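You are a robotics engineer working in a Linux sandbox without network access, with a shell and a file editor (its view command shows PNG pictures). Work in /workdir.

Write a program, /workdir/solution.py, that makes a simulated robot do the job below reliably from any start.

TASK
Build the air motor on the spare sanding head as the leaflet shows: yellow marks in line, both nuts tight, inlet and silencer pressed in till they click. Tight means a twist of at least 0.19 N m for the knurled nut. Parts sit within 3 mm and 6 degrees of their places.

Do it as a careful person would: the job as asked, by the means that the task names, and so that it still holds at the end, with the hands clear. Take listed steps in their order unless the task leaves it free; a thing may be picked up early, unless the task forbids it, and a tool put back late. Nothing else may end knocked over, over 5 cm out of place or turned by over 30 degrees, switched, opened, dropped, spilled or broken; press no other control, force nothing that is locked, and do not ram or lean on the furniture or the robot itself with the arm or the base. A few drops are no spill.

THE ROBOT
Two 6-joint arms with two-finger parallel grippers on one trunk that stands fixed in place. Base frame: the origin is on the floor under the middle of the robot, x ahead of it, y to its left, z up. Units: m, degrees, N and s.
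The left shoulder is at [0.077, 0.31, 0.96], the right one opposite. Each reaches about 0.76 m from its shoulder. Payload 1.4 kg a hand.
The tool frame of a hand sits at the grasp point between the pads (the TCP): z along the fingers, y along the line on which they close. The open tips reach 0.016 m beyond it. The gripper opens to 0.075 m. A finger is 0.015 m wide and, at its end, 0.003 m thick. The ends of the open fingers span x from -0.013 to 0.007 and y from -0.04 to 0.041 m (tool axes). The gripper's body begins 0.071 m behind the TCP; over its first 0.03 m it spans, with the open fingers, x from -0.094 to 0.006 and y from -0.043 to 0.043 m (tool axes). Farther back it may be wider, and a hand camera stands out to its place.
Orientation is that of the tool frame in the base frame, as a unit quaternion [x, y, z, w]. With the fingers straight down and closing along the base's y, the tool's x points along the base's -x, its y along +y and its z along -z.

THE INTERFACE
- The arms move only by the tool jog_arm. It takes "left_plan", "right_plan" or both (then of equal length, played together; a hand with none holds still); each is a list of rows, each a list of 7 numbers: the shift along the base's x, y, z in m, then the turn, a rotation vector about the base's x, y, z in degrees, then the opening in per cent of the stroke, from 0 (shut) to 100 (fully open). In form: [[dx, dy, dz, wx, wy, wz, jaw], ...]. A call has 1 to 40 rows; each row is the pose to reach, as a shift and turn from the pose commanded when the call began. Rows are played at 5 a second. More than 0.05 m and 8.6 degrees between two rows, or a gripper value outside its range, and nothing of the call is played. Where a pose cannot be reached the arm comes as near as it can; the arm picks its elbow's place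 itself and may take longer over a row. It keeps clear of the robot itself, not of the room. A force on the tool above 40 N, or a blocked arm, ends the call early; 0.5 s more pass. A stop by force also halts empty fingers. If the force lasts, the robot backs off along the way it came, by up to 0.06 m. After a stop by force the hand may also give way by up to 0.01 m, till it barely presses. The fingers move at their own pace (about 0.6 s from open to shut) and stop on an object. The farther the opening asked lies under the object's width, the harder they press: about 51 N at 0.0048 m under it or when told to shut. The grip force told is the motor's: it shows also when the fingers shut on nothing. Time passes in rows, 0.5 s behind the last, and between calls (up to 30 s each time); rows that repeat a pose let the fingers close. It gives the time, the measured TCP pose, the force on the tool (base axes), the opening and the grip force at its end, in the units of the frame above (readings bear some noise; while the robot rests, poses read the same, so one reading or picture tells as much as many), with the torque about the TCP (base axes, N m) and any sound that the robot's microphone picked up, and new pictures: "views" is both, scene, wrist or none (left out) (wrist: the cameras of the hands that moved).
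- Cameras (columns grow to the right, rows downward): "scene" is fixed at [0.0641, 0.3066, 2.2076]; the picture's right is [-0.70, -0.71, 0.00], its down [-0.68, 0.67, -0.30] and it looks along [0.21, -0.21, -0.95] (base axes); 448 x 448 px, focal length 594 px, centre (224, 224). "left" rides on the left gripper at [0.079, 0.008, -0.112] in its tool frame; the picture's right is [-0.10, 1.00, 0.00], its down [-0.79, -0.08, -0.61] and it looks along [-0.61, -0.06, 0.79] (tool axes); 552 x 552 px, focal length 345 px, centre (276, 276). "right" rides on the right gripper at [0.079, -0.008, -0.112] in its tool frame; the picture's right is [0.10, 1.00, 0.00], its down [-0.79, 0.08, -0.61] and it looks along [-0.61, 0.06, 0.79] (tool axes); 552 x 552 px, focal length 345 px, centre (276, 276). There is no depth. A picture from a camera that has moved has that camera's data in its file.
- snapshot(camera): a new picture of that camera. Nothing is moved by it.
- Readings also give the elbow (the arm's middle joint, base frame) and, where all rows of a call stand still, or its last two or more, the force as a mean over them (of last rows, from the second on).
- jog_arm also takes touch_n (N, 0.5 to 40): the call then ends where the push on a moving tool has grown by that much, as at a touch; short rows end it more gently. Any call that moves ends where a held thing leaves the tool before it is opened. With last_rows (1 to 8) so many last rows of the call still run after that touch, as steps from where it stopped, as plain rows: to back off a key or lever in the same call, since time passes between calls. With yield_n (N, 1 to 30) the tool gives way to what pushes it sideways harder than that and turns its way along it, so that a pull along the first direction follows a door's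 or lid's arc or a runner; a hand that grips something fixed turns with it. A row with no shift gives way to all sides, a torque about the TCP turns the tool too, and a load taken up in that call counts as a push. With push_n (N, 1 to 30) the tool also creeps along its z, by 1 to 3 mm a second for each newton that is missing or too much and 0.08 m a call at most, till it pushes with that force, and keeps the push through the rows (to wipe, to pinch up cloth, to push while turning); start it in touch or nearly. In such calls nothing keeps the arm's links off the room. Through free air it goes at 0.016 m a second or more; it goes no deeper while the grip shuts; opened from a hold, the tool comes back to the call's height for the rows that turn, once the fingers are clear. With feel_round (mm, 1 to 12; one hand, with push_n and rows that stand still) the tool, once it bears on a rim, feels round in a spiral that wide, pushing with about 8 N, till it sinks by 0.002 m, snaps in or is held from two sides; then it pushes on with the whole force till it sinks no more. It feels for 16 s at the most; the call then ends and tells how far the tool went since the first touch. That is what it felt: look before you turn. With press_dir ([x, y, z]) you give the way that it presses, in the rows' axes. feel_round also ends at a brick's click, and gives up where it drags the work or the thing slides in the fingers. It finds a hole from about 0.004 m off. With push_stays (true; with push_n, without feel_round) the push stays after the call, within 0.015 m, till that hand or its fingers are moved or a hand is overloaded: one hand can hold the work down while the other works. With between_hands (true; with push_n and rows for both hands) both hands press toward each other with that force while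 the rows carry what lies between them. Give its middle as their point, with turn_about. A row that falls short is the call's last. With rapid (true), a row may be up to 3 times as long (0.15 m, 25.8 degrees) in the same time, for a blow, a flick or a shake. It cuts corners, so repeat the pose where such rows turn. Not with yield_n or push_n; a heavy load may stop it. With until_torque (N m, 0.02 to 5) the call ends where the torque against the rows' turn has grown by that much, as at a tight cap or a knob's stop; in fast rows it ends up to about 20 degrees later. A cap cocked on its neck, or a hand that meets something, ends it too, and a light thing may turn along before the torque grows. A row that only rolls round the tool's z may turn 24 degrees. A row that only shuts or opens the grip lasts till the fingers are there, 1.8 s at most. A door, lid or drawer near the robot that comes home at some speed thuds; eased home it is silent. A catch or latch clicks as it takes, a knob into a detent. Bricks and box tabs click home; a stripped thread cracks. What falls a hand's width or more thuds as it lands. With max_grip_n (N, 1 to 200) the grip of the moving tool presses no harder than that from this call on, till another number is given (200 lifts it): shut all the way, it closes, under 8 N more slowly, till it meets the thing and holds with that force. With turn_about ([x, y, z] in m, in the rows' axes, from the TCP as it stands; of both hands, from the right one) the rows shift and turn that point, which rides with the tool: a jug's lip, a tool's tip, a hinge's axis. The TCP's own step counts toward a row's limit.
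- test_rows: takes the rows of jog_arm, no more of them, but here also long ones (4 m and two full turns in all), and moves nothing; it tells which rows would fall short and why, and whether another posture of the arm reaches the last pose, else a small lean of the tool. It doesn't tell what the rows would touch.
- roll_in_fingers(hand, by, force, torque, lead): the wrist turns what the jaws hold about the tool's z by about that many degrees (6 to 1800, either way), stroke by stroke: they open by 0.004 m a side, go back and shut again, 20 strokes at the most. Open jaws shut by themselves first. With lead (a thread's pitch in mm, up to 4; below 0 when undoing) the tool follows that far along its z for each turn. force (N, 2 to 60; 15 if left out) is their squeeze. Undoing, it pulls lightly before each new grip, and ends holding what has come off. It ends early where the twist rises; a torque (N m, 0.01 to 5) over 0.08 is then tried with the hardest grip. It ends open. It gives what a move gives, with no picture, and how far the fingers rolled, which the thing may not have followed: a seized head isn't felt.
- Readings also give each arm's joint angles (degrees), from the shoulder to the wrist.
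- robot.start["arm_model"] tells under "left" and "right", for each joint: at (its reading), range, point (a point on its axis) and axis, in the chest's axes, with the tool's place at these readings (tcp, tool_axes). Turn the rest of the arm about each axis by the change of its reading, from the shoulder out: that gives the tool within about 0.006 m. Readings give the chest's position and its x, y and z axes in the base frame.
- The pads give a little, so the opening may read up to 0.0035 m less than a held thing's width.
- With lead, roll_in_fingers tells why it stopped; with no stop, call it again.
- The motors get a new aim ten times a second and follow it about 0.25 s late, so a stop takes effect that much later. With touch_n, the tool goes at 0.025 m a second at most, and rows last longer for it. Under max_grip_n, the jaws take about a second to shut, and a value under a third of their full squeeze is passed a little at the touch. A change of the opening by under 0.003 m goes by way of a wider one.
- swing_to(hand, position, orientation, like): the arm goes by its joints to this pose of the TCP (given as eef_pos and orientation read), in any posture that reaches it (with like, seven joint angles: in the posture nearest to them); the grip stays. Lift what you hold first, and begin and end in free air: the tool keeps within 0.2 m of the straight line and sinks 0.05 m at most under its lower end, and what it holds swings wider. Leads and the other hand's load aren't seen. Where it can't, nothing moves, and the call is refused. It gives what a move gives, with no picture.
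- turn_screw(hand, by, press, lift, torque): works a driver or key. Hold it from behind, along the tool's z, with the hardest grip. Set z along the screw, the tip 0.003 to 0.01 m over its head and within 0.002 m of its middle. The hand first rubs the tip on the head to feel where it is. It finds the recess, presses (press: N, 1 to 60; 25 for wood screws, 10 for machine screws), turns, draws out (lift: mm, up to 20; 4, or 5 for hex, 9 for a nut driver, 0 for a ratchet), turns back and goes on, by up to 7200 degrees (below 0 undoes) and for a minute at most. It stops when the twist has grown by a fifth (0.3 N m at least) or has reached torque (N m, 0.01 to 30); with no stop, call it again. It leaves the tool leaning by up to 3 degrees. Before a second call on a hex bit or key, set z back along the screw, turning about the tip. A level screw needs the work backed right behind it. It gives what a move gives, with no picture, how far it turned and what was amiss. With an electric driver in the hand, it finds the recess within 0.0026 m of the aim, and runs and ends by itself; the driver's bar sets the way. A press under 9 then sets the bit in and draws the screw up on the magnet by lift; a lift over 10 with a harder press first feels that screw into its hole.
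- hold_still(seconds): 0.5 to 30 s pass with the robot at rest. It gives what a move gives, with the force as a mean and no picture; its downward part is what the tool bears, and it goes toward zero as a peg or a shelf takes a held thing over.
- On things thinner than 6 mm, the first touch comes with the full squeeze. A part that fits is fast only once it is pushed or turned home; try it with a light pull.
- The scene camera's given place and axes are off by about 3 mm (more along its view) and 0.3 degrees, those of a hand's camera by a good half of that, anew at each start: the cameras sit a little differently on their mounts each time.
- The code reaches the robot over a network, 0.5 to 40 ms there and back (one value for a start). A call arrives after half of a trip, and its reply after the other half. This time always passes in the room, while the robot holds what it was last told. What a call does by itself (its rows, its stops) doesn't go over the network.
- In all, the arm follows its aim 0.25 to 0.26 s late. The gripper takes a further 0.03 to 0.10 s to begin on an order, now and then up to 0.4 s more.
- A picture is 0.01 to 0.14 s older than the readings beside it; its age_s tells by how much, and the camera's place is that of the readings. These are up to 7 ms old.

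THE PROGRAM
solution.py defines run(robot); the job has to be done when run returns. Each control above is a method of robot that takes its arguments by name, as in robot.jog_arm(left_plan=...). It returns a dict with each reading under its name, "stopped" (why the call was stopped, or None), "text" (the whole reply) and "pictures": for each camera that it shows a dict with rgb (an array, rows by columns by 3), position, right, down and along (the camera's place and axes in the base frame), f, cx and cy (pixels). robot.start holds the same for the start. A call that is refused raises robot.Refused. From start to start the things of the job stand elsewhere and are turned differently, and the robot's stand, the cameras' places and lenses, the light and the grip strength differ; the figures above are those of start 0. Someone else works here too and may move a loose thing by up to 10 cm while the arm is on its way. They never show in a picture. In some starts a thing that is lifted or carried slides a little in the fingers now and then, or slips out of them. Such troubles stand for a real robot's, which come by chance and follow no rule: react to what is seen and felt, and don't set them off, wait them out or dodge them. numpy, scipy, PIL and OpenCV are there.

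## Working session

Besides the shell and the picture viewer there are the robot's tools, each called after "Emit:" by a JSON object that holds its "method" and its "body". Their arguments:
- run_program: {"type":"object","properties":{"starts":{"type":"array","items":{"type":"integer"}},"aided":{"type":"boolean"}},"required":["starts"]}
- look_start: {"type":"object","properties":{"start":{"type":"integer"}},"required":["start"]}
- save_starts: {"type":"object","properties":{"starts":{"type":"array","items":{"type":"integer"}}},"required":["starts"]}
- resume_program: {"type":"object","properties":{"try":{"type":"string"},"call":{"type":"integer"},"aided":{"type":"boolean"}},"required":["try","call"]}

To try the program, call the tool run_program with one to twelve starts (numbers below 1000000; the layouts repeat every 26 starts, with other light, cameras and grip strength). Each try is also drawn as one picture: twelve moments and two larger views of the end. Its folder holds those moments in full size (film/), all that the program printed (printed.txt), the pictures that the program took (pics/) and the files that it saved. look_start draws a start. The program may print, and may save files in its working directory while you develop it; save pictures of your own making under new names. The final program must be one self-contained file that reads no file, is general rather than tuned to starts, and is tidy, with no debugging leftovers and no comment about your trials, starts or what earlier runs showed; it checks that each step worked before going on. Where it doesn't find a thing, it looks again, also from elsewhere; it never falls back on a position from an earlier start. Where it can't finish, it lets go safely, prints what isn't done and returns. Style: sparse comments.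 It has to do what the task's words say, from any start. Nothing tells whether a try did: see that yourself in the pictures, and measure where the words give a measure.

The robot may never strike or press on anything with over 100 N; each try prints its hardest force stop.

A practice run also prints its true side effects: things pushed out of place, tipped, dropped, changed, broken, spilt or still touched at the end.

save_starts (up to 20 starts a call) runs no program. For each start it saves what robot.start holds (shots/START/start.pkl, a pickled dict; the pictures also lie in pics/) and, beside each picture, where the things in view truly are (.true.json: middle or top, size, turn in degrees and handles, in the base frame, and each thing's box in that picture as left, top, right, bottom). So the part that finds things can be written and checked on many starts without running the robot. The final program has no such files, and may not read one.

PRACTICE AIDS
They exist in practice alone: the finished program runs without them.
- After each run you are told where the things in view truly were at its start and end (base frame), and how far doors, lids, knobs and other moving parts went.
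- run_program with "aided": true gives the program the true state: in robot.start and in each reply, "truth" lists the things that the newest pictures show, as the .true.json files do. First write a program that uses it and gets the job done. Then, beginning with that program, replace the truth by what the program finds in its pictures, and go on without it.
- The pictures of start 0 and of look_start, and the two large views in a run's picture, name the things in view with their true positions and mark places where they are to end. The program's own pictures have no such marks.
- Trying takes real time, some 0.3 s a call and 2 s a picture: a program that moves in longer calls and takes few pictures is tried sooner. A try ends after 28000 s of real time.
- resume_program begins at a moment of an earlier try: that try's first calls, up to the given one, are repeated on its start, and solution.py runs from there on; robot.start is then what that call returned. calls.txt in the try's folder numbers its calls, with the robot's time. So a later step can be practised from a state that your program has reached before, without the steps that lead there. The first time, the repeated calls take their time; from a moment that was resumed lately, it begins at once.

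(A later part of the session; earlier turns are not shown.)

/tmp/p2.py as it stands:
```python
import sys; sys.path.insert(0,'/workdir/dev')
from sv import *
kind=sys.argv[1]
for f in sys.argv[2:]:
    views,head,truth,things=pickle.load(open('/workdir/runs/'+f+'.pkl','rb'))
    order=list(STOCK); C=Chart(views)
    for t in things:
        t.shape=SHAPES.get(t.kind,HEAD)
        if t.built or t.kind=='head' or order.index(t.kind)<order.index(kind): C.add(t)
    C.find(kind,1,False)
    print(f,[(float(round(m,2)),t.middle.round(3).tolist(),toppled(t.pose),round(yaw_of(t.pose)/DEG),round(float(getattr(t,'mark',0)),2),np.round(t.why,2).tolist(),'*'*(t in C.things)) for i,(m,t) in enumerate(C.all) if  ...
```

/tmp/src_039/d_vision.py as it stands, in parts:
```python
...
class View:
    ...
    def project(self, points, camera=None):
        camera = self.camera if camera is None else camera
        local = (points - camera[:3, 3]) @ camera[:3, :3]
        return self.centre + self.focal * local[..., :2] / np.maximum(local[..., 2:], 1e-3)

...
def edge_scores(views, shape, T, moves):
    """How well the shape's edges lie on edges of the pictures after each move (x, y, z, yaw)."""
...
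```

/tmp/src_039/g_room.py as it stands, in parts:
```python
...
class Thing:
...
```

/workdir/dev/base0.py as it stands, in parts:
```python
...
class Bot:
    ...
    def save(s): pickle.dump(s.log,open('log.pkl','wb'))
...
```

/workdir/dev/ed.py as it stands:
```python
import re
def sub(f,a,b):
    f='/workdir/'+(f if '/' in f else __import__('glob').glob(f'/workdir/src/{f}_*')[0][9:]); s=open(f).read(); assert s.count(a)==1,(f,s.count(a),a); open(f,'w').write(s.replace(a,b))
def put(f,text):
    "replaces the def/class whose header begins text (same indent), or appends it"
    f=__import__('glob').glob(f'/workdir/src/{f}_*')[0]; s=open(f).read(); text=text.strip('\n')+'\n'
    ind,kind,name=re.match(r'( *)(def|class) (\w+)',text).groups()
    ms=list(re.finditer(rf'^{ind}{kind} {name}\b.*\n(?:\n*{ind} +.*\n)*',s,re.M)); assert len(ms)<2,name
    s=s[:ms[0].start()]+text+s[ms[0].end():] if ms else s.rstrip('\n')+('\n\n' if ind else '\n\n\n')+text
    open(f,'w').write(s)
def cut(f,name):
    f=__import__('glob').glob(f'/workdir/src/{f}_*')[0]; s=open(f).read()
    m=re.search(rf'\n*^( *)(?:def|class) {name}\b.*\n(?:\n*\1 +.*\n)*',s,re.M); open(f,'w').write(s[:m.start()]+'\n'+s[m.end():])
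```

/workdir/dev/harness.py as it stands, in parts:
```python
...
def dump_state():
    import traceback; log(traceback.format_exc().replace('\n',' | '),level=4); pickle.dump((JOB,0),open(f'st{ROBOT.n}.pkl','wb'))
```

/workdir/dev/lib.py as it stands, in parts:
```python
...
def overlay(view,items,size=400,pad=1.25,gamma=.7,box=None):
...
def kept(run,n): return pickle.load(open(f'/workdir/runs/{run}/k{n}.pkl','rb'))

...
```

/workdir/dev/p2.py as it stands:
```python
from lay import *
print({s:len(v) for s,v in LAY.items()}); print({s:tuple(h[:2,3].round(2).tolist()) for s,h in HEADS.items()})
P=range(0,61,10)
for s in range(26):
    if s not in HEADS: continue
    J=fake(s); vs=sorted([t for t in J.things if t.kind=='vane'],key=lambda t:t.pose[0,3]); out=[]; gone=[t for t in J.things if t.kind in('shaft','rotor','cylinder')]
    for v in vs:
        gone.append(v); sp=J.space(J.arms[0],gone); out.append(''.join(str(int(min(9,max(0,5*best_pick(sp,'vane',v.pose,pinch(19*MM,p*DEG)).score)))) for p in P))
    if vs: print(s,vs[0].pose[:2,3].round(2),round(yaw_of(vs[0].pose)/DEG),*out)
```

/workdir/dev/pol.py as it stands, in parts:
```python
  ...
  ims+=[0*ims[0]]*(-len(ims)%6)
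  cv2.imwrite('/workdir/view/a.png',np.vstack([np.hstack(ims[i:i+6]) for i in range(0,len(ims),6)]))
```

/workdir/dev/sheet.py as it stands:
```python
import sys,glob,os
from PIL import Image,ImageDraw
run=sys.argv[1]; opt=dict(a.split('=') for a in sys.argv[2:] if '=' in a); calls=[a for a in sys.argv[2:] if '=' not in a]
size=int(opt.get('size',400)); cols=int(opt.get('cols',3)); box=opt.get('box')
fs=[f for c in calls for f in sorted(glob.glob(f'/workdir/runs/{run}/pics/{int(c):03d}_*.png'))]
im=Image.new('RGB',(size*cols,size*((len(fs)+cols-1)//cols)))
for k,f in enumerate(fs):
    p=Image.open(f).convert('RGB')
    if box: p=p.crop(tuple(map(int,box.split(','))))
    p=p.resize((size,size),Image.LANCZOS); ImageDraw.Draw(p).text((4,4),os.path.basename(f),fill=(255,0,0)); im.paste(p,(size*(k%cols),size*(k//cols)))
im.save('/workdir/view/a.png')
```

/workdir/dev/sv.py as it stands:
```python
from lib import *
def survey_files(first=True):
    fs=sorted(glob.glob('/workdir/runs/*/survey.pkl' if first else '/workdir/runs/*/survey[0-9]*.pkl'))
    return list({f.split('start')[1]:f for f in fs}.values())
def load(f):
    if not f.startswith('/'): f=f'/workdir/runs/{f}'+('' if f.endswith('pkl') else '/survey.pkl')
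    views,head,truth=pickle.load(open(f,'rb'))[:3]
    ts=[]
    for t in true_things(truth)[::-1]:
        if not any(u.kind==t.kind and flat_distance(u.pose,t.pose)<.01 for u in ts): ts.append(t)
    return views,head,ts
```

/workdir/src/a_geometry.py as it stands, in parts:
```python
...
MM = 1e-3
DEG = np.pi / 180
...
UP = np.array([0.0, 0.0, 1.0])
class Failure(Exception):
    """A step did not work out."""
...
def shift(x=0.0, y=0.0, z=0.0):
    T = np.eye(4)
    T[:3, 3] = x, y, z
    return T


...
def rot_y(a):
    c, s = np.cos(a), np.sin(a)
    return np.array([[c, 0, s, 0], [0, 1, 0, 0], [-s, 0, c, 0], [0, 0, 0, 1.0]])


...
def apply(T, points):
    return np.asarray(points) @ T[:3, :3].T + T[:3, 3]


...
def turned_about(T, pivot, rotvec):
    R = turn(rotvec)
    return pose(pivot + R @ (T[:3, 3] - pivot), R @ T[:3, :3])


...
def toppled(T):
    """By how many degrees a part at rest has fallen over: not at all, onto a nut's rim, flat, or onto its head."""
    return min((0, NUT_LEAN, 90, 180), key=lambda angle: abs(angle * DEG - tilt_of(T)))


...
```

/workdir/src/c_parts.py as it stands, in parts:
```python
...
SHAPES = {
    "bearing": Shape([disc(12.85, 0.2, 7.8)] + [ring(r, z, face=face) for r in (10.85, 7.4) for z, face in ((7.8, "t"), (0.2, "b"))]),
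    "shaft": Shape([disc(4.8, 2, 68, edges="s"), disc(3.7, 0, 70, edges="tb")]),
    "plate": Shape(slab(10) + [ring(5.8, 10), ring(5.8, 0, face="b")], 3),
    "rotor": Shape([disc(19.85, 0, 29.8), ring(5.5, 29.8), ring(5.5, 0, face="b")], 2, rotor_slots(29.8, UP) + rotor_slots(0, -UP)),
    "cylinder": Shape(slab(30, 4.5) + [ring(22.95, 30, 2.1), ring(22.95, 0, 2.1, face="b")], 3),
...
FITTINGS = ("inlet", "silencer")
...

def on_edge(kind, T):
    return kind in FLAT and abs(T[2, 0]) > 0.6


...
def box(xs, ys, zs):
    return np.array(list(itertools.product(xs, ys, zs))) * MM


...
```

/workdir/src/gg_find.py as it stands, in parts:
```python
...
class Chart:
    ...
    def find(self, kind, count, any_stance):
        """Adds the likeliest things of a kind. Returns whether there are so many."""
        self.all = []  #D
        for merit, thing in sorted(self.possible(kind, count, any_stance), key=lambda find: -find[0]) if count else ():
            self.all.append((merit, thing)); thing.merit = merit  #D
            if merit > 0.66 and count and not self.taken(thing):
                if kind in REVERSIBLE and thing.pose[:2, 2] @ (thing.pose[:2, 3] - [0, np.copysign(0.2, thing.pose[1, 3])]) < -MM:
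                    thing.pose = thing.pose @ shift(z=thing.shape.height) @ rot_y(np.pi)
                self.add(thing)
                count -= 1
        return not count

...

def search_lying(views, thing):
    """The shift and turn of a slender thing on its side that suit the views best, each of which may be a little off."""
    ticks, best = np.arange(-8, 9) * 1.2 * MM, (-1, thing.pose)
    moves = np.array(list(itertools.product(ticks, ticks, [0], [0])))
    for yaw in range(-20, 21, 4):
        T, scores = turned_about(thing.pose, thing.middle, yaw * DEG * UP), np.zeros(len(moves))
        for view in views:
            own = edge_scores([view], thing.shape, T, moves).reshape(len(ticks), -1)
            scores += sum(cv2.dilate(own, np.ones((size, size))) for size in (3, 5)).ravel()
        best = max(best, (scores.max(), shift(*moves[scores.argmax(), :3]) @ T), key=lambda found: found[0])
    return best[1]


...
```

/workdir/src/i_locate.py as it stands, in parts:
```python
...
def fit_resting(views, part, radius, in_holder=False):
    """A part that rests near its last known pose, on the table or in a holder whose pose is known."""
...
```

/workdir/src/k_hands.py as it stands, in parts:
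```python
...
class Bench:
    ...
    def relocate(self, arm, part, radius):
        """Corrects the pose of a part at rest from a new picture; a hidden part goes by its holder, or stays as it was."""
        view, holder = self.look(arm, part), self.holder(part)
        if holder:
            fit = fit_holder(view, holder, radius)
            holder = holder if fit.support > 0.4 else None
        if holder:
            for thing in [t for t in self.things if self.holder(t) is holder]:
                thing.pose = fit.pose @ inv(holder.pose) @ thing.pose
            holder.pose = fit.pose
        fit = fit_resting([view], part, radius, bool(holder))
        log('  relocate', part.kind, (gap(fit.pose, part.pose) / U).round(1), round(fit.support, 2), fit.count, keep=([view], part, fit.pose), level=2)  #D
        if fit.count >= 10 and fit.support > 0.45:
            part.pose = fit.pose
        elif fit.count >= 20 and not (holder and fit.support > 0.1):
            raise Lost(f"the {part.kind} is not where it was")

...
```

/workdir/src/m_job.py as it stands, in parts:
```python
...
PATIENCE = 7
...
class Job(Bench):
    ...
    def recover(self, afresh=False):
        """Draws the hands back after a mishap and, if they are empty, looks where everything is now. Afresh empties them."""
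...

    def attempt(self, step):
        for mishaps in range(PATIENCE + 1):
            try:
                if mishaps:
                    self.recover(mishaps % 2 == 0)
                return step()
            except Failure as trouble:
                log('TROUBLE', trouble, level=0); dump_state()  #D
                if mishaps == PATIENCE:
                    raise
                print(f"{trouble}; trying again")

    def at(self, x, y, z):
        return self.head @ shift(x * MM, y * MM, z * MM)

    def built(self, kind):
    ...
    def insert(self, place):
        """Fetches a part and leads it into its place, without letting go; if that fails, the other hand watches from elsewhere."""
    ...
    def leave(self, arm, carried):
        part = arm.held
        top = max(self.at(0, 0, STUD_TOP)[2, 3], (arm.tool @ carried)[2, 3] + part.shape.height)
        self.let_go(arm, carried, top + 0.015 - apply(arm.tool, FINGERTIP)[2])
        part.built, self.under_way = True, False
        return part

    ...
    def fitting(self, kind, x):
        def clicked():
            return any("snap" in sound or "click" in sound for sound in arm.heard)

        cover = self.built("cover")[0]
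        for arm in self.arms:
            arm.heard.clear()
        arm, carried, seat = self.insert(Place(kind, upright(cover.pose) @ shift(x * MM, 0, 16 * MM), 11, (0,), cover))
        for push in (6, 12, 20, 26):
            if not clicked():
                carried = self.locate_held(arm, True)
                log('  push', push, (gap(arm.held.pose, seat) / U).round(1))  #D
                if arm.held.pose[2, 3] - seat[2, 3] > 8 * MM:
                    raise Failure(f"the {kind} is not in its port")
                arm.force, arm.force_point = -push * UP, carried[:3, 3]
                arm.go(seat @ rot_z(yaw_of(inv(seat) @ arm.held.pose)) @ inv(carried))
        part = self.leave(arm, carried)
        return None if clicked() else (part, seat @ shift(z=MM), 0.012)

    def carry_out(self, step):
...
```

```bash
cd /workdir/dev; export BG=1; python3 - <<'E'
from ed import *
put('gg','''
def search_lying(views, thing):
    """The pose of a slender thing on its side that suits the views best, each of which may be a little off."""
    steps, best = box(1.2 * np.arange(-6, 7), (0,), 1.6 * np.arange(-11, 12)), (-1, thing.pose)
    for yaw in range(-20, 21, 4):
        T = turned_about(thing.pose, thing.middle, yaw * DEG * UP)
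        moves = np.pad(steps @ T[:3, :3].T, ((0, 0), (0, 1)))
        maps = [edge_scores([view], thing.shape, T, moves).reshape(13, -1) for view in views]
        scores = np.ravel(sum(cv2.dilate(own, np.ones((size, size))) for own in maps for size in (3, 5)))
        best = max(best, (scores.max(), shift(*moves[scores.argmax(), :3]) @ T), key=lambda found: found[0])
    return best[1]
''')
E
sed -i 's/if i<3 or/if i<2 or/' /tmp/p2.py
time python3 /tmp/p2.py silencer 035_start42/survey{68,325,462,636} 037_start94/survey{68,793,1029,1063,1231} 039_start120/survey152 & python3 /tmp/p2.py inlet 035_start80/survey{976,1010,1044} 037_start94/survey{793,911} 037_start84/survey{1068,1408,1456} 037_start98/survey{1022,818} 041_start124/survey449 > /tmp/o2; wait; cat /tmp/o2
```

```text
035_start42/survey68 [(0.81, [0.664, -0.405, 0.748], 90, 90, 1.15, [0.0, 0.67, 623.0, 0.41], '*'), (0.49, [0.572, -0.073, 0.758], 90, -6, 0.27, [0.0, 0.34, 260.0, 0.42], '')]
035_start42/survey325 [(0.81, [0.667, -0.406, 0.748], 90, 90, 0.99, [0.0, 0.64, 659.0, 0.48], '*'), (0.74, [0.329, -0.4, 0.764], 0, 0, 0.0, [0.0, 0.63, 267.0, 0.31], '')]
035_start42/survey462 [(0.91, [0.667, -0.406, 0.748], 90, 90, 0.98, [0.0, 0.75, 563.0, 0.48], '*'), (0.57, [0.57, -0.076, 0.758], 90, 2, 0.26, [0.0, 0.43, 250.0, 0.4], '')]
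035_start42/survey636 [(0.91, [0.667, -0.406, 0.748], 90, 90, 0.98, [0.0, 0.74, 559.0, 0.48], '*'), (0.63, [0.569, -0.077, 0.758], 90, -2, 0.22, [0.0, 0.49, 256.0, 0.41], '')]
037_start94/survey68 [(0.81, [0.663, -0.409, 0.748], 90, 90, 1.02, [0.0, 0.66, 623.0, 0.4], '*'), (0.51, [0.569, -0.071, 0.758], 90, -6, 0.34, [0.0, 0.36, 224.0, 0.42], '')]
037_start94/survey793 [(0.8, [0.665, -0.406, 0.748], 90, 90, 1.34, [0.0, 0.63, 638.0, 0.49], '*'), (0.55, [0.547, -0.076, 0.774], 0, 0, 0.0, [0.0, 0.45, 172.0, 0.3], '')]
037_start94/survey1029 [(0.97, [0.664, -0.409, 0.748], 90, 90, 1.15, [0.0, 0.79, 644.0, 0.5], '*'), (0.58, [0.569, -0.076, 0.758], 90, -2, 0.31, [0.0, 0.44, 250.0, 0.4], '')]
037_start94/survey1063 [(0.87, [0.665, -0.407, 0.748], 90, 90, 1.11, [0.0, 0.7, 620.0, 0.49], '*'), (0.48, [0.416, -0.145, 0.758], 90, -90, 0.21, [0.0, 0.38, 697.0, 0.28], '')]
037_start94/survey1231 [(0.95, [0.664, -0.408, 0.748], 90, 90, 1.17, [0.0, 0.78, 532.0, 0.48], '*'), (0.52, [0.571, -0.075, 0.758], 90, -6, 0.48, [0.0, 0.38, 240.0, 0.4], '')]
039_start120/survey152 [(0.91, [0.665, -0.406, 0.748], 90, 90, 1.1, [0.0, 0.75, 566.0, 0.46], '*'), (0.57, [0.442, -0.379, 0.772], 0, 0, 0.0, [0.0, 0.49, 687.0, 0.24], '')]
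035_start80/survey976 [(0.67, [0.648, -0.054, 0.747], 90, -53, 0.0, [0.0, 0.49, 255.0, 0.59], '*'), (0.62, [0.659, -0.049, 0.747], 90, 155, 0.0, [0.0, 0.44, 480.0, 0.59], '')]
035_start80/survey1010 [(0.68, [0.658, -0.051, 0.747], 90, 143, 0.0, [0.0, 0.52, 380.0, 0.55], '*'), (0.67, [0.648, -0.054, 0.747], 90, -53, 0.0, [0.0, 0.5, 250.0, 0.55], '')]
035_start80/survey1044 [(0.68, [0.649, -0.055, 0.747], 90, -53, 0.0, [0.0, 0.51, 255.0, 0.56], '*'), (0.6, [0.658, -0.052, 0.747], 90, 155, 0.0, [0.0, 0.43, 454.0, 0.56], '')]
037_start94/survey793 [(0.58, [0.672, -0.076, 0.747], 90, -176, 0.0, [0.0, 0.46, 588.0, 0.41], ''), (0.55, [0.444, 0.023, 0.772], 0, 0, 0.0, [0.0, 0.43, 348.0, 0.41], '')]
037_start94/survey911 [(0.63, [0.675, -0.077, 0.747], 90, -164, 0.0, [0.0, 0.51, 546.0, 0.4], ''), (0.56, [0.681, -0.079, 0.747], 90, 4, 0.0, [0.0, 0.45, 602.0, 0.4], '')]
037_start84/survey1068 [(0.71, [0.255, 0.051, 0.747], 90, 73, 0.0, [0.0, 0.56, 560.0, 0.51], '*'), (0.56, [0.622, -0.415, 0.747], 90, -99, 0.0, [0.0, 0.45, 186.0, 0.38], '')]
037_start84/survey1408 [(0.73, [0.256, 0.051, 0.747], 90, 73, 0.0, [0.0, 0.59, 560.0, 0.49], '*'), (0.51, [0.257, 0.052, 0.747], 90, -107, 0.0, [0.0, 0.36, 575.0, 0.49], '')]
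037_start84/survey1456 [(0.73, [0.313, 0.141, 0.747], 90, 45, 0.0, [0.0, 0.56, 560.0, 0.54], '*'), (0.54, [0.309, 0.144, 0.747], 90, -139, 0.0, [0.0, 0.38, 584.0, 0.54], '')]
037_start98/survey1022 [(0.55, [0.438, -0.268, 0.747], 90, -156, 0.0, [0.0, 0.38, 547.0, 0.56], ''), (0.55, [0.439, -0.272, 0.747], 90, 32, 0.0, [0.0, 0.38, 467.0, 0.56], '')]
037_start98/survey818 [(0.66, [0.439, -0.269, 0.747], 90, 24, 0.0, [0.0, 0.49, 455.0, 0.55], ''), (0.59, [0.438, -0.27, 0.747], 90, -156, 0.0, [0.0, 0.42, 500.0, 0.55], '')]
041_start124/survey449 [(0.74, [0.424, -0.23, 0.762], 0, 0, 0.0, [0.0, 0.63, 599.0, 0.36], '*'), (0.53, [0.426, -0.398, 0.77], 0, 0, 0.0, [0.0, 0.35, 222.0, 0.6], '')]
real	1m11.962s
user	1m10.832s
sys	0m0.978s
```

```bash
cd /workdir/dev; export BG=1; cat > /tmp/p3.py <<'E'
import sys; sys.path.insert(0,'/workdir/dev')
from sv import *
import re
ims=[]
for lg in sorted(glob.glob('/workdir/runs/0[345]*/log.txt')):
    for n in re.findall(r'^\d (\d+) +relocate (?:inlet|silencer)',open(lg).read(),re.M):
        try: views,kind,P,T,*_=kept(lg.split('/')[-2],n)
        except Exception as e: continue
        if kind in FITTINGS and toppled(P):
            a=fit_resting(views,Thing(kind,P),14*MM); b=fit_resting(views,Thing(kind,P@shift(z=SHAPES[kind].height)@rot_y(np.pi)),14*MM)
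            print(lg.split('/')[-2],n,kind,[(round(f.support,2),f.count) for f in (a,b)])
            for f in (a,b):
                im=overlay(views[0],[(SHAPES[kind],f.pose)],200,1.5); cv2.putText(im,f'{lg.split("/")[-2][9:]} {n} {f.support:.2f}',(2,12),0,.4,(0,0,0)); ims.append(im)
ims+=[0*ims[0]]*(-len(ims)%6)
cv2.imwrite('/workdir/view/a.png',np.vstack([np.hstack(ims[i:i+6]) for i in range(0,len(ims),6)]))
E
python3 /tmp/p3.py; grep -n "class Lost" -B4 -A4 ../src/*.py; grep -n "heard" ../src/e_arm.py
```

```text
037_start84 1086 inlet [(np.float64(0.0), 103), (np.float64(0.0), 115)]
037_start84 1410 inlet [(np.float64(0.65), 113), (np.float64(0.4), 113)]
037_start84 1412 inlet [(np.float64(0.64), 113), (np.float64(0.39), 131)]
037_start84 1420 inlet [(np.float64(0.52), 105), (np.float64(0.31), 107)]
037_start84 1458 inlet [(np.float64(0.7), 111), (np.float64(0.42), 128)]
037_start84 1460 inlet [(np.float64(0.77), 109), (np.float64(0.47), 126)]
037_start84 1462 inlet [(np.float64(0.73), 110), (np.float64(0.44), 127)]
037_start84 1472 inlet [(np.float64(0.7), 111), (np.float64(0.36), 129)]
037_start84 1475 inlet [(np.float64(0.72), 111), (np.float64(0.39), 128)]
037_start84 1477 inlet [(np.float64(0.76), 108), (np.float64(0.45), 126)]
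039_start120 893 silencer [(np.float64(0.94), 86), (np.float64(0.73), 103)]
039_start120 895 silencer [(np.float64(0.97), 37), (np.float64(1.0), 12)]
039_start120 897 silencer [(np.float64(0.98), 45), (np.float64(1.0), 14)]
039_start120 905 silencer [(np.float64(0.81), 129), (np.float64(0.69), 139)]
039_start120 908 silencer [(np.float64(0.89), 122), (np.float64(0.56), 123)]
039_start120 910 silencer [(np.float64(0.83), 122), (np.float64(0.55), 123)]
039_start120 912 silencer [(np.float64(0.85), 122), (np.float64(0.56), 122)]
../src/a_geometry.py-22-class Failure(Exception):
../src/a_geometry.py-23-    """A step did not work out."""
../src/a_geometry.py-24-
../src/a_geometry.py-25-
../src/a_geometry.py:26:class Lost(Failure):
../src/a_geometry.py-27-    """A part is not where it should be."""
../src/a_geometry.py-28-
../src/a_geometry.py-29-
../src/a_geometry.py-30-# ---------------------------------------------------------------- geometry
25:        self.robot, self.hand, self.other, self.heard = robot, hand, None, []
71:        self.heard += [line for line in reply["text"].splitlines() if line.startswith("heard")]
```

View /workdir/view/a.png

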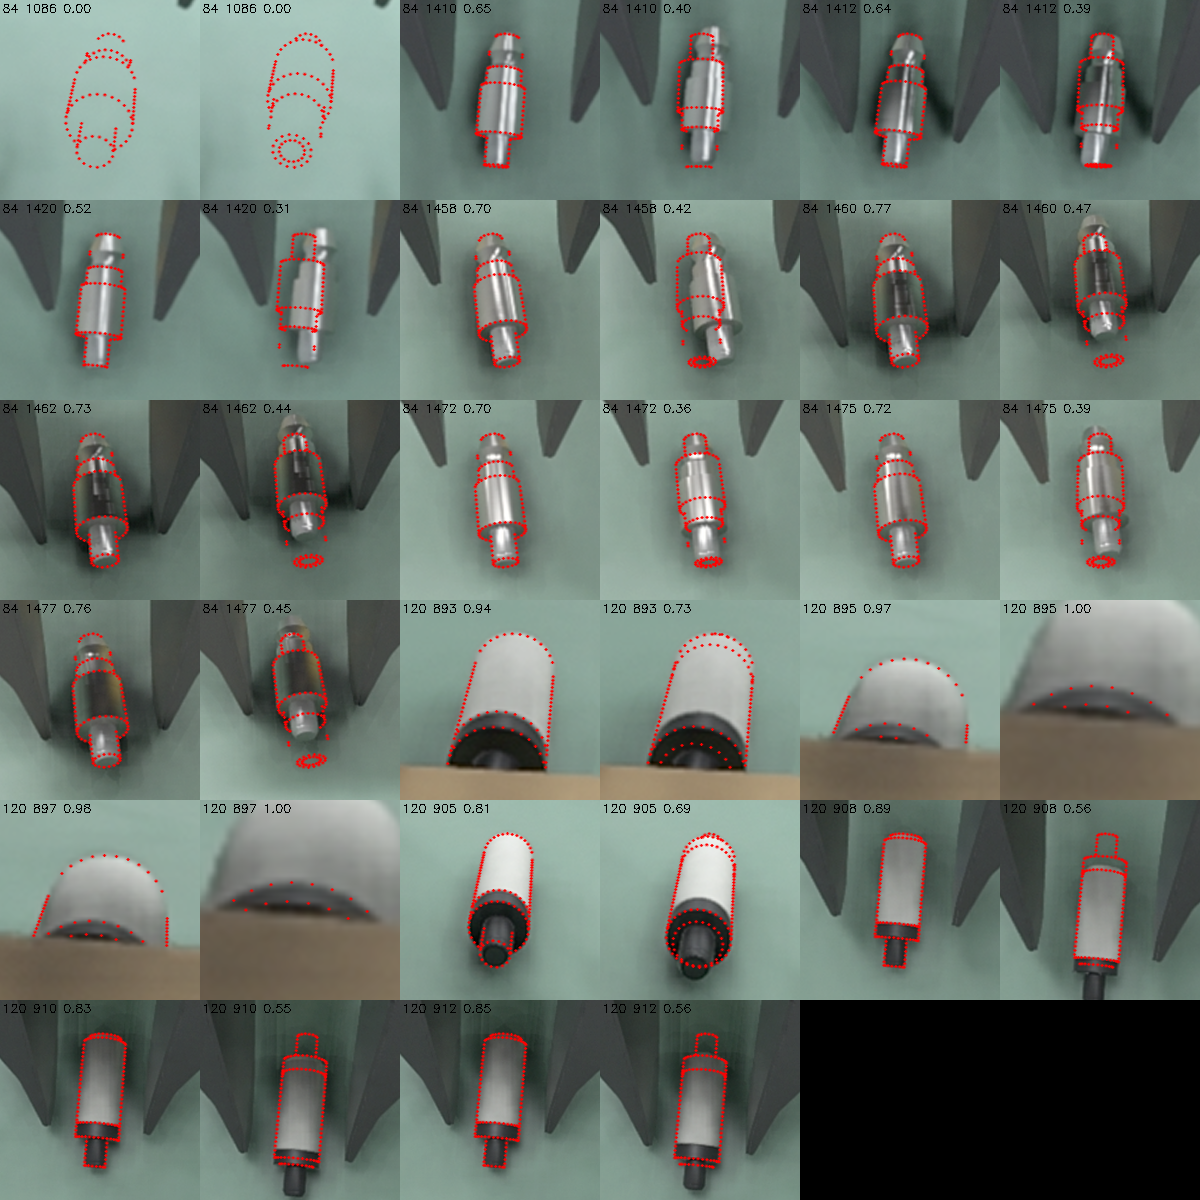

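```bash
cd /workdir/dev; export BG=1; python3 - <<'E'
from ed import *
sub('a','''    """A part is not where it should be."""
''','''    """A part is not where it should be."""


class Reversed(Lost):
    """A part lies the other way round than was thought; its pose has been put right."""
''')
sub('c','''def on_edge(kind, T):''','''def end_for_end(part):
    """The pose of a part on its side, were it to point the other way."""
    return part.pose @ shift(z=part.shape.height) @ rot_y(np.pi)


def on_edge(kind, T):''')
sub('gg','thing.pose = thing.pose @ shift(z=thing.shape.height) @ rot_y(np.pi)','thing.pose = end_for_end(thing)')
sub('gg','''            if merit > 0.66 and count''','''            if merit > (0.56 if kind == "inlet" and any_stance else 0.66) and count''')
sub('k','''        if fit.count >= 10 and fit.support > 0.45:
            part.pose = fit.pose
''','''        if part.kind in FITTINGS and toppled(part.pose) and radius > 8 * MM:
            other = fit_resting([view], Thing(part.kind, end_for_end(part)), radius)
            if other.count > 60 and other.support > max(fit.support + 0.1, 0.45):
                part.pose = other.pose
                raise Reversed(f"the {part.kind} lies the other way round")
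        if fit.count >= 10 and fit.support > 0.45:
            part.pose = fit.pose
''')
put('m','''
    def attempt(self, step):
        upset = False
        for mishaps in range(PATIENCE + 1):
            try:
                if upset:
                    self.recover(mishaps % 2 == 0)
                return step()
            except Failure as trouble:
                log('TROUBLE', trouble, level=0); dump_state()  #D
                if mishaps == PATIENCE:
                    raise
                upset = not isinstance(trouble, Reversed)
                print(f"{trouble}; trying again")
''')
sub('m','''        part = self.leave(arm, carried)
        return None if clicked() else (part, seat @ shift(z=MM), 0.012)
''','''        if not clicked():
            raise Failure(f"the {kind} did not click in")
        self.leave(arm, carried)
''')
E
python3 - <<'E'
import glob,os,re
fs=sorted((int(os.path.basename(f).split('_')[0]),os.path.basename(f).split('_')[1][0].upper()) for f in glob.glob('/workdir/runs/053_start195/pics/*.png'))
print(' '.join(f'{a}{b}' for a,b in fs if 690<a<1000))
E
```

```text
701L 703L 705L 707L 709L 711L 713L 715L 718R 720R 722R 724R 726R 728R 730R 732R 736R 738R 740R 750L 752L 754L 756L 758L 760L 762L 764L 767R 769R 771R 773R 775R 777R 779R 781R 785R 787R 789R 802L 804L 806L 808L 810L 812L 814L 816L 819R 821R 823R 825R 827R 829R 831R 833R 837R 839R 845L 846R 848L 849R 852L 853R 857L 858R 861R 864L 868L 870L 872L 874L 876L 878L 880L 882L 886R 888R 890R 892R 894R 896R 898R 900R 903L 905L 907L 909L 911L 913L 915L 917L 919L 921L 923L 925L 928R 930R 932R 934R 936R 938R 940R 943R 945R 947R 949R 951R 954L 956L 958L 960L 962L 964L 966L 968L 971R 973R 975R 977R 979R 981R 983R 985R 989L 991L 993L 995L 997L 999L
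```

```bash
cd /workdir; python3 - <<'E'
import glob,os,re
fs=sorted((int(os.path.basename(f).split('_')[0]),os.path.basename(f).split('_')[1][0].upper()) for f in glob.glob('/workdir/runs/053_start195/pics/*.png'))
print(' '.join(f'{a}{b}' for a,b in fs if 640<a<705))
E
python3 dev/sheet.py 053_start195 $(seq 670 700) 736 740 785 789 837 839 845 846 848 849 852 853 857 858 861 864 size=300 cols=5
```

```text
648L 649R 679L 680R 682R 684R 686R 701L 703L
```

View /workdir/view/a.png

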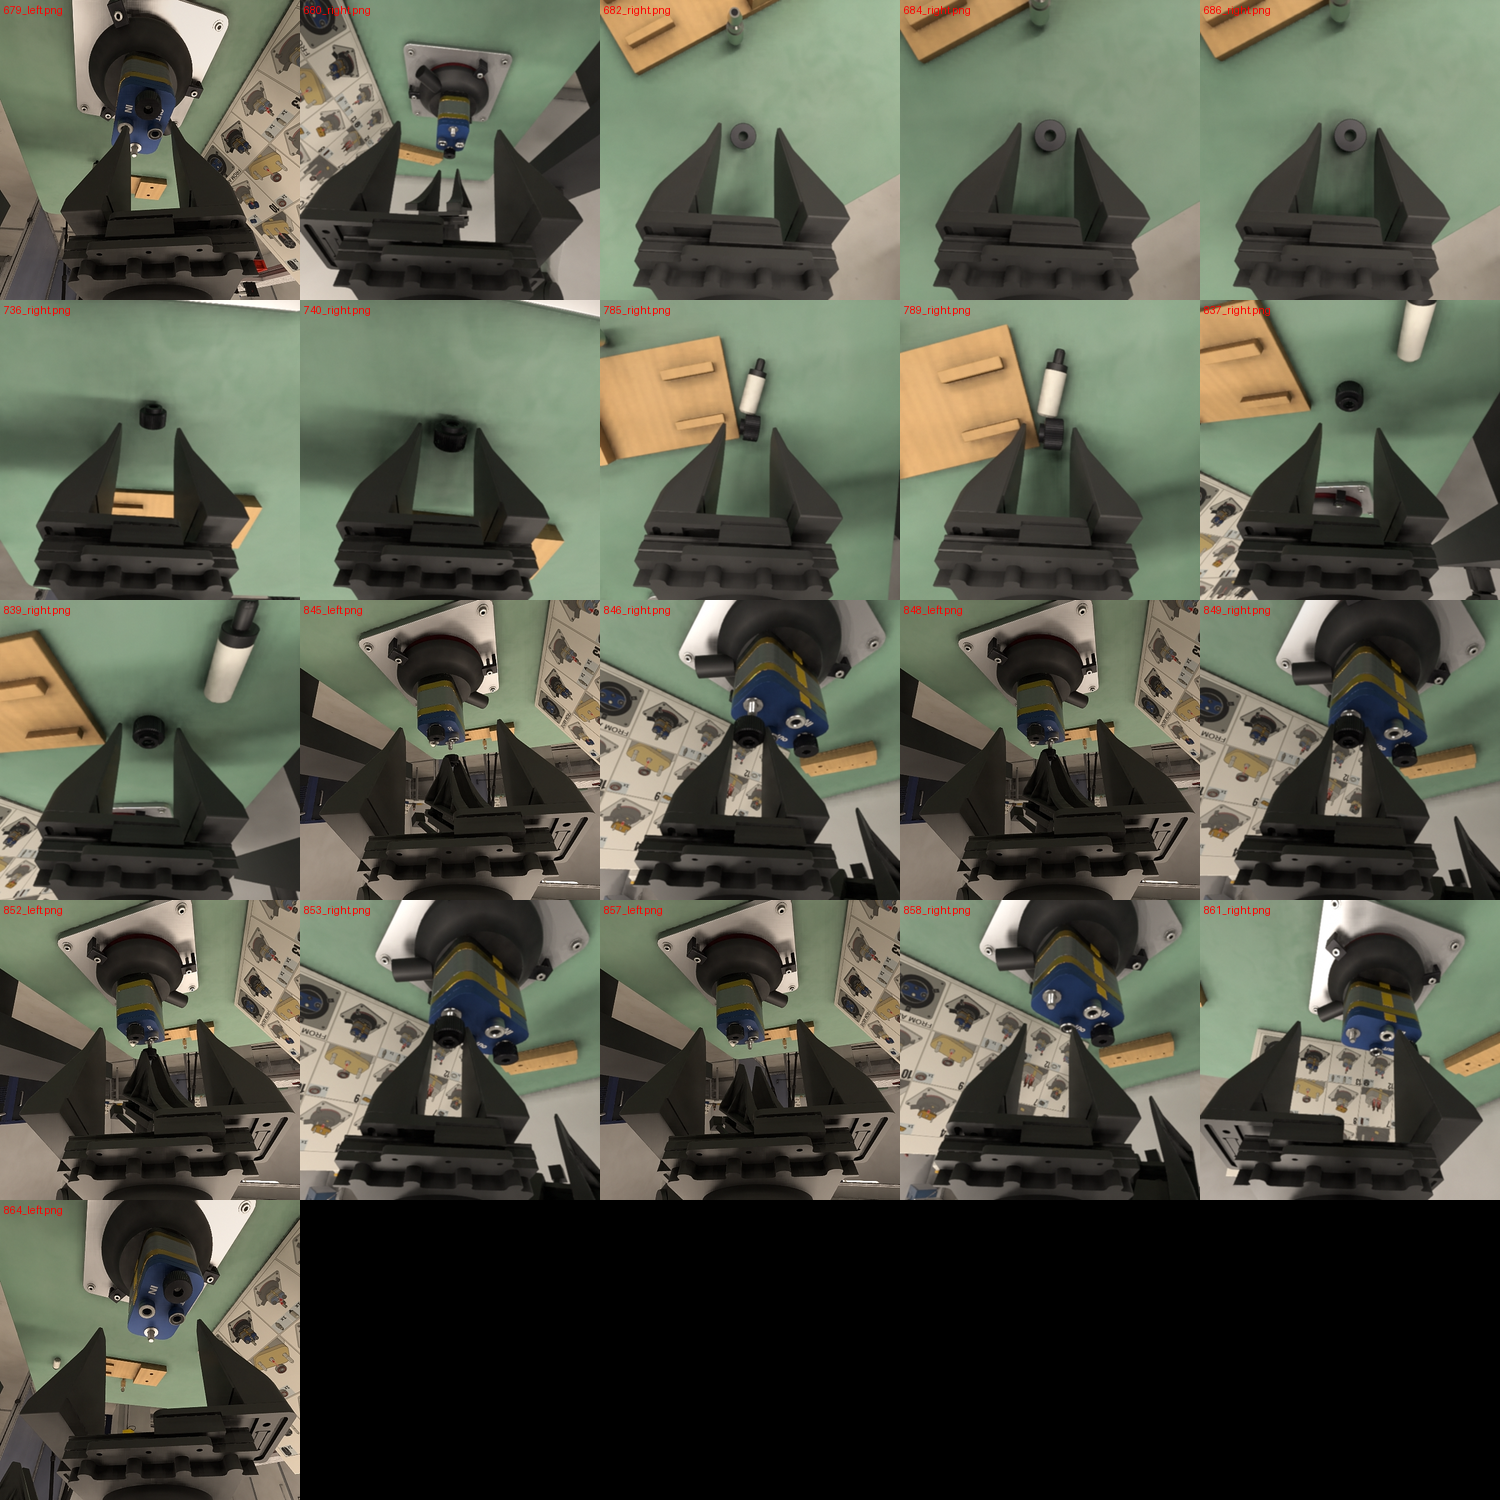

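```bash
cd /workdir; python3 - <<'E'
from PIL import Image,ImageDraw
import numpy as np
L=[('837_right',275,175,45),('839_right',273,240,50),('845_left',281,290,40),('846_right',274,240,70),('848_left',278,275,40),('849_right',272,240,70),('852_left',277,272,40),('853_right',277,230,70)]
im=Image.new('RGB',(1440,720))
for k,(n,x,y,r) in enumerate(L):
    p=Image.open(f'runs/053_start195/pics/{n}.png').convert('RGB').crop((x-r,y-r,x+r,y+r)).resize((360,360),Image.LANCZOS).rotate(180)
    p=Image.fromarray((255*(np.array(p)/255.)**.5).astype('u1')); ImageDraw.Draw(p).text((4,4),n,fill=(255,0,0)); im.paste(p,(360*(k%4),360*(k//4)))
im.save('view/a.png')
E
grep -n "NUT_LEAN" src/*.py; grep -n "def toppled" -A8 src/*.py
```

```text
src/a_geometry.py:17:NUT_LEAN = 50.6
src/a_geometry.py:115:    return min((0, NUT_LEAN, 90, 180), key=lambda angle: abs(angle * DEG - tilt_of(T)))
src/gg_find.py:64:        found += [(lying(shape, NUT_LEAN), 0.012, range(0, 360, 36)), (lying(shape, 180), 0.012, (0,))]
src/a_geometry.py:113:def toppled(T):
src/a_geometry.py-114-    """By how many degrees a part at rest has fallen over: not at all, onto a nut's rim, flat, or onto its head."""
src/a_geometry.py-115-    return min((0, NUT_LEAN, 90, 180), key=lambda angle: abs(angle * DEG - tilt_of(T)))
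src/a_geometry.py-116-
src/a_geometry.py-117-
src/a_geometry.py-118-def flat_distance(A, B):
src/a_geometry.py-119-    return norm(A[:2, 3] - B[:2, 3])
src/a_geometry.py-120-
src/a_geometry.py-121-
```

View /workdir/view/a.png

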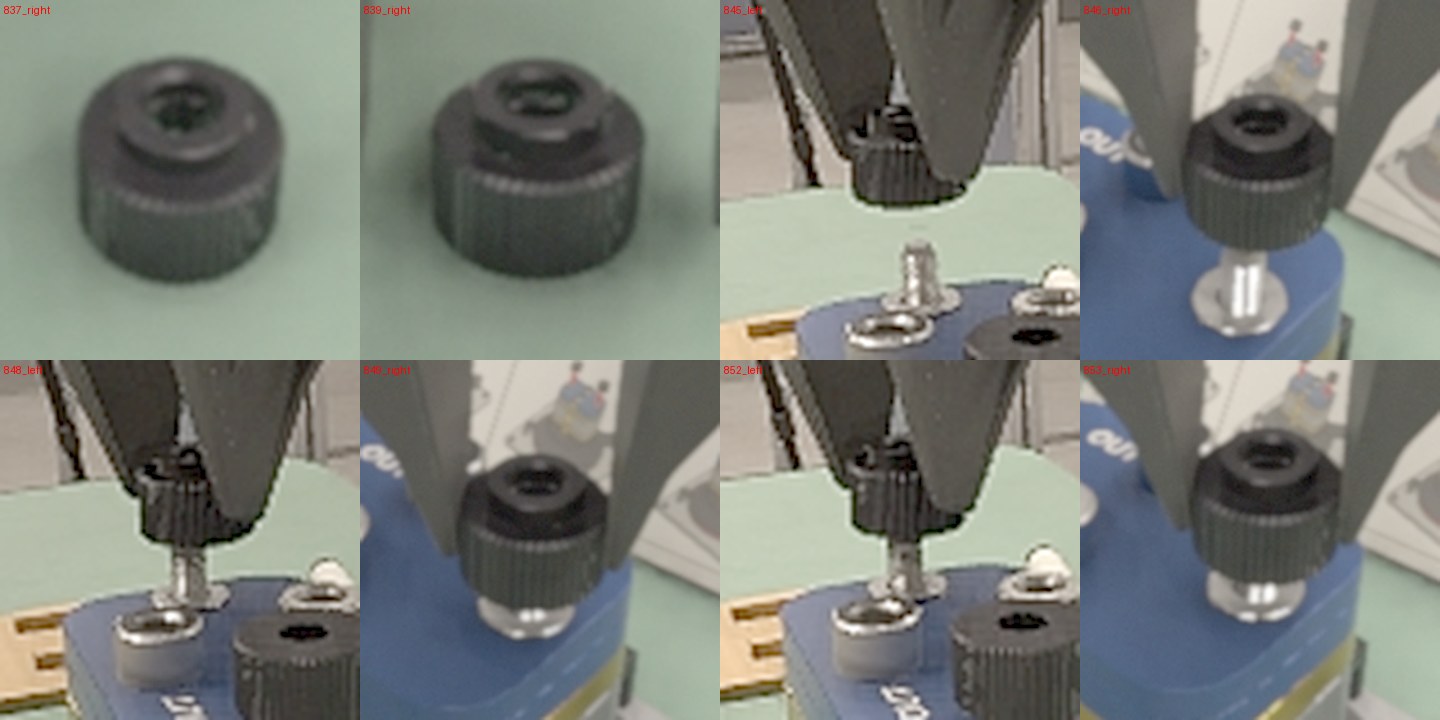

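```bash
cd /workdir/dev; export BG=1; cat > /tmp/p4.py <<'E'
import sys; sys.path.insert(0,'/workdir/dev')
from sv import *
import re
out=[]
for lg in sorted(glob.glob('/workdir/runs/0[345]*/log.txt')):
    last=-9
    for n in re.findall(r'^\d (\d+) +relocate nut',open(lg).read(),re.M):
        first=int(n)-last>4; last=int(n)
        try: views,kind,P,T,*_=kept(lg.split('/')[-2],n)
        except Exception as e: continue
        if kind=='nut' and first: out.append((lg.split('/')[-2],n,views,P,T))
pickle.dump(out,open('/tmp/nuts.pkl','wb'))
print(len(out),collections.Counter(toppled(o[3]) for o in out))
ims=[]
for i,(r,n,views,P,T) in enumerate(out):
    c=views[0].project(apply(T,[[0,0,.009]]))[0]
    im=overlay(views[0],[(SHAPES['nut'],shift(1)@T)],110,gamma=.5,box=(*c,36)); cv2.putText(im,f'{i} {toppled(P):.0f}',(2,12),0,.4,(0,0,255)); ims.append(im)
ims+=[0*ims[0]]*(-len(ims)%14)
cv2.imwrite('/workdir/view/a.png',np.vstack([np.hstack(ims[i:i+14]) for i in range(0,len(ims),14)]))
E
python3 /tmp/p4.py; sed -n 1,159p ../src/b_shapes.py | grep -n "def edges" -A32 | head -60
```

```text
130 Counter({0: 125, 90: 3, 50.6: 2})
114:    def edges(self, eye):
115-        """Points and tangents of the edges that can be seen from the eye, in the shape's frame."""
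116-        towards = unit(eye - self.rims[:, :3])
117-        cap, side = (towards * self.rims[:, 6:9]).sum(1), (towards * self.rims[:, 9:]).sum(1)
118-        facing = np.maximum(cap, side) > 0.08
119-        if self.tint is not None and self.solids:
120-            facing &= cap * side < 0
121-        sides = np.vstack([np.zeros((0, 3))] + [p.contour(eye, self.spacing) for p in self.prisms if "s" in p.edges])
122-        points = np.vstack([self.rims[facing, :3], sides])
123-        tangents = np.vstack([self.rims[facing, 3:6], np.tile(UP, (len(sides), 1))])
124-        seen = ~self.hides(eye, points, -0.15 * MM)
125-        return points[seen], tangents[seen]
126-
127-    @functools.cached_property
128-    def cloud(self):
129-        """Points all over the surface."""
130-        spacing, parts = min(1.6 * self.spacing, self.spacing + 2 * MM), []
131-        for p in self.solids:
132-            points = p.outline(spacing)[0]
133-            parts += [points + z * UP for z in np.linspace(p.z0, p.z1, 2 + int((p.z1 - p.z0) / spacing))]
134-            grid = np.array(list(itertools.product(*(np.arange(-h, h, spacing) for h in p.core + p.radius), [p.z1])))
135-            parts.append(apply(p.frame, grid[p.flat_gap(grid) < -0.3 * spacing]))
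136-        points = np.vstack(parts)
137-        return points[self.distance(points + 0.1 * MM * UP) > -0.05 * MM]
138-
139-
140-class Hulls:
141-    """A body made of convex pieces, each given by its corners."""
142-
143-    def __init__(self, pieces):
144-        self.pieces, self.corners = pieces, np.vstack(pieces)
145-        planes = [np.unique(ConvexHull(corners).equations.round(6), axis=0) for corners in pieces]
146-        self.planes, self.first = np.vstack(planes), np.cumsum([0] + [len(p) for p in planes[:-1]])
```

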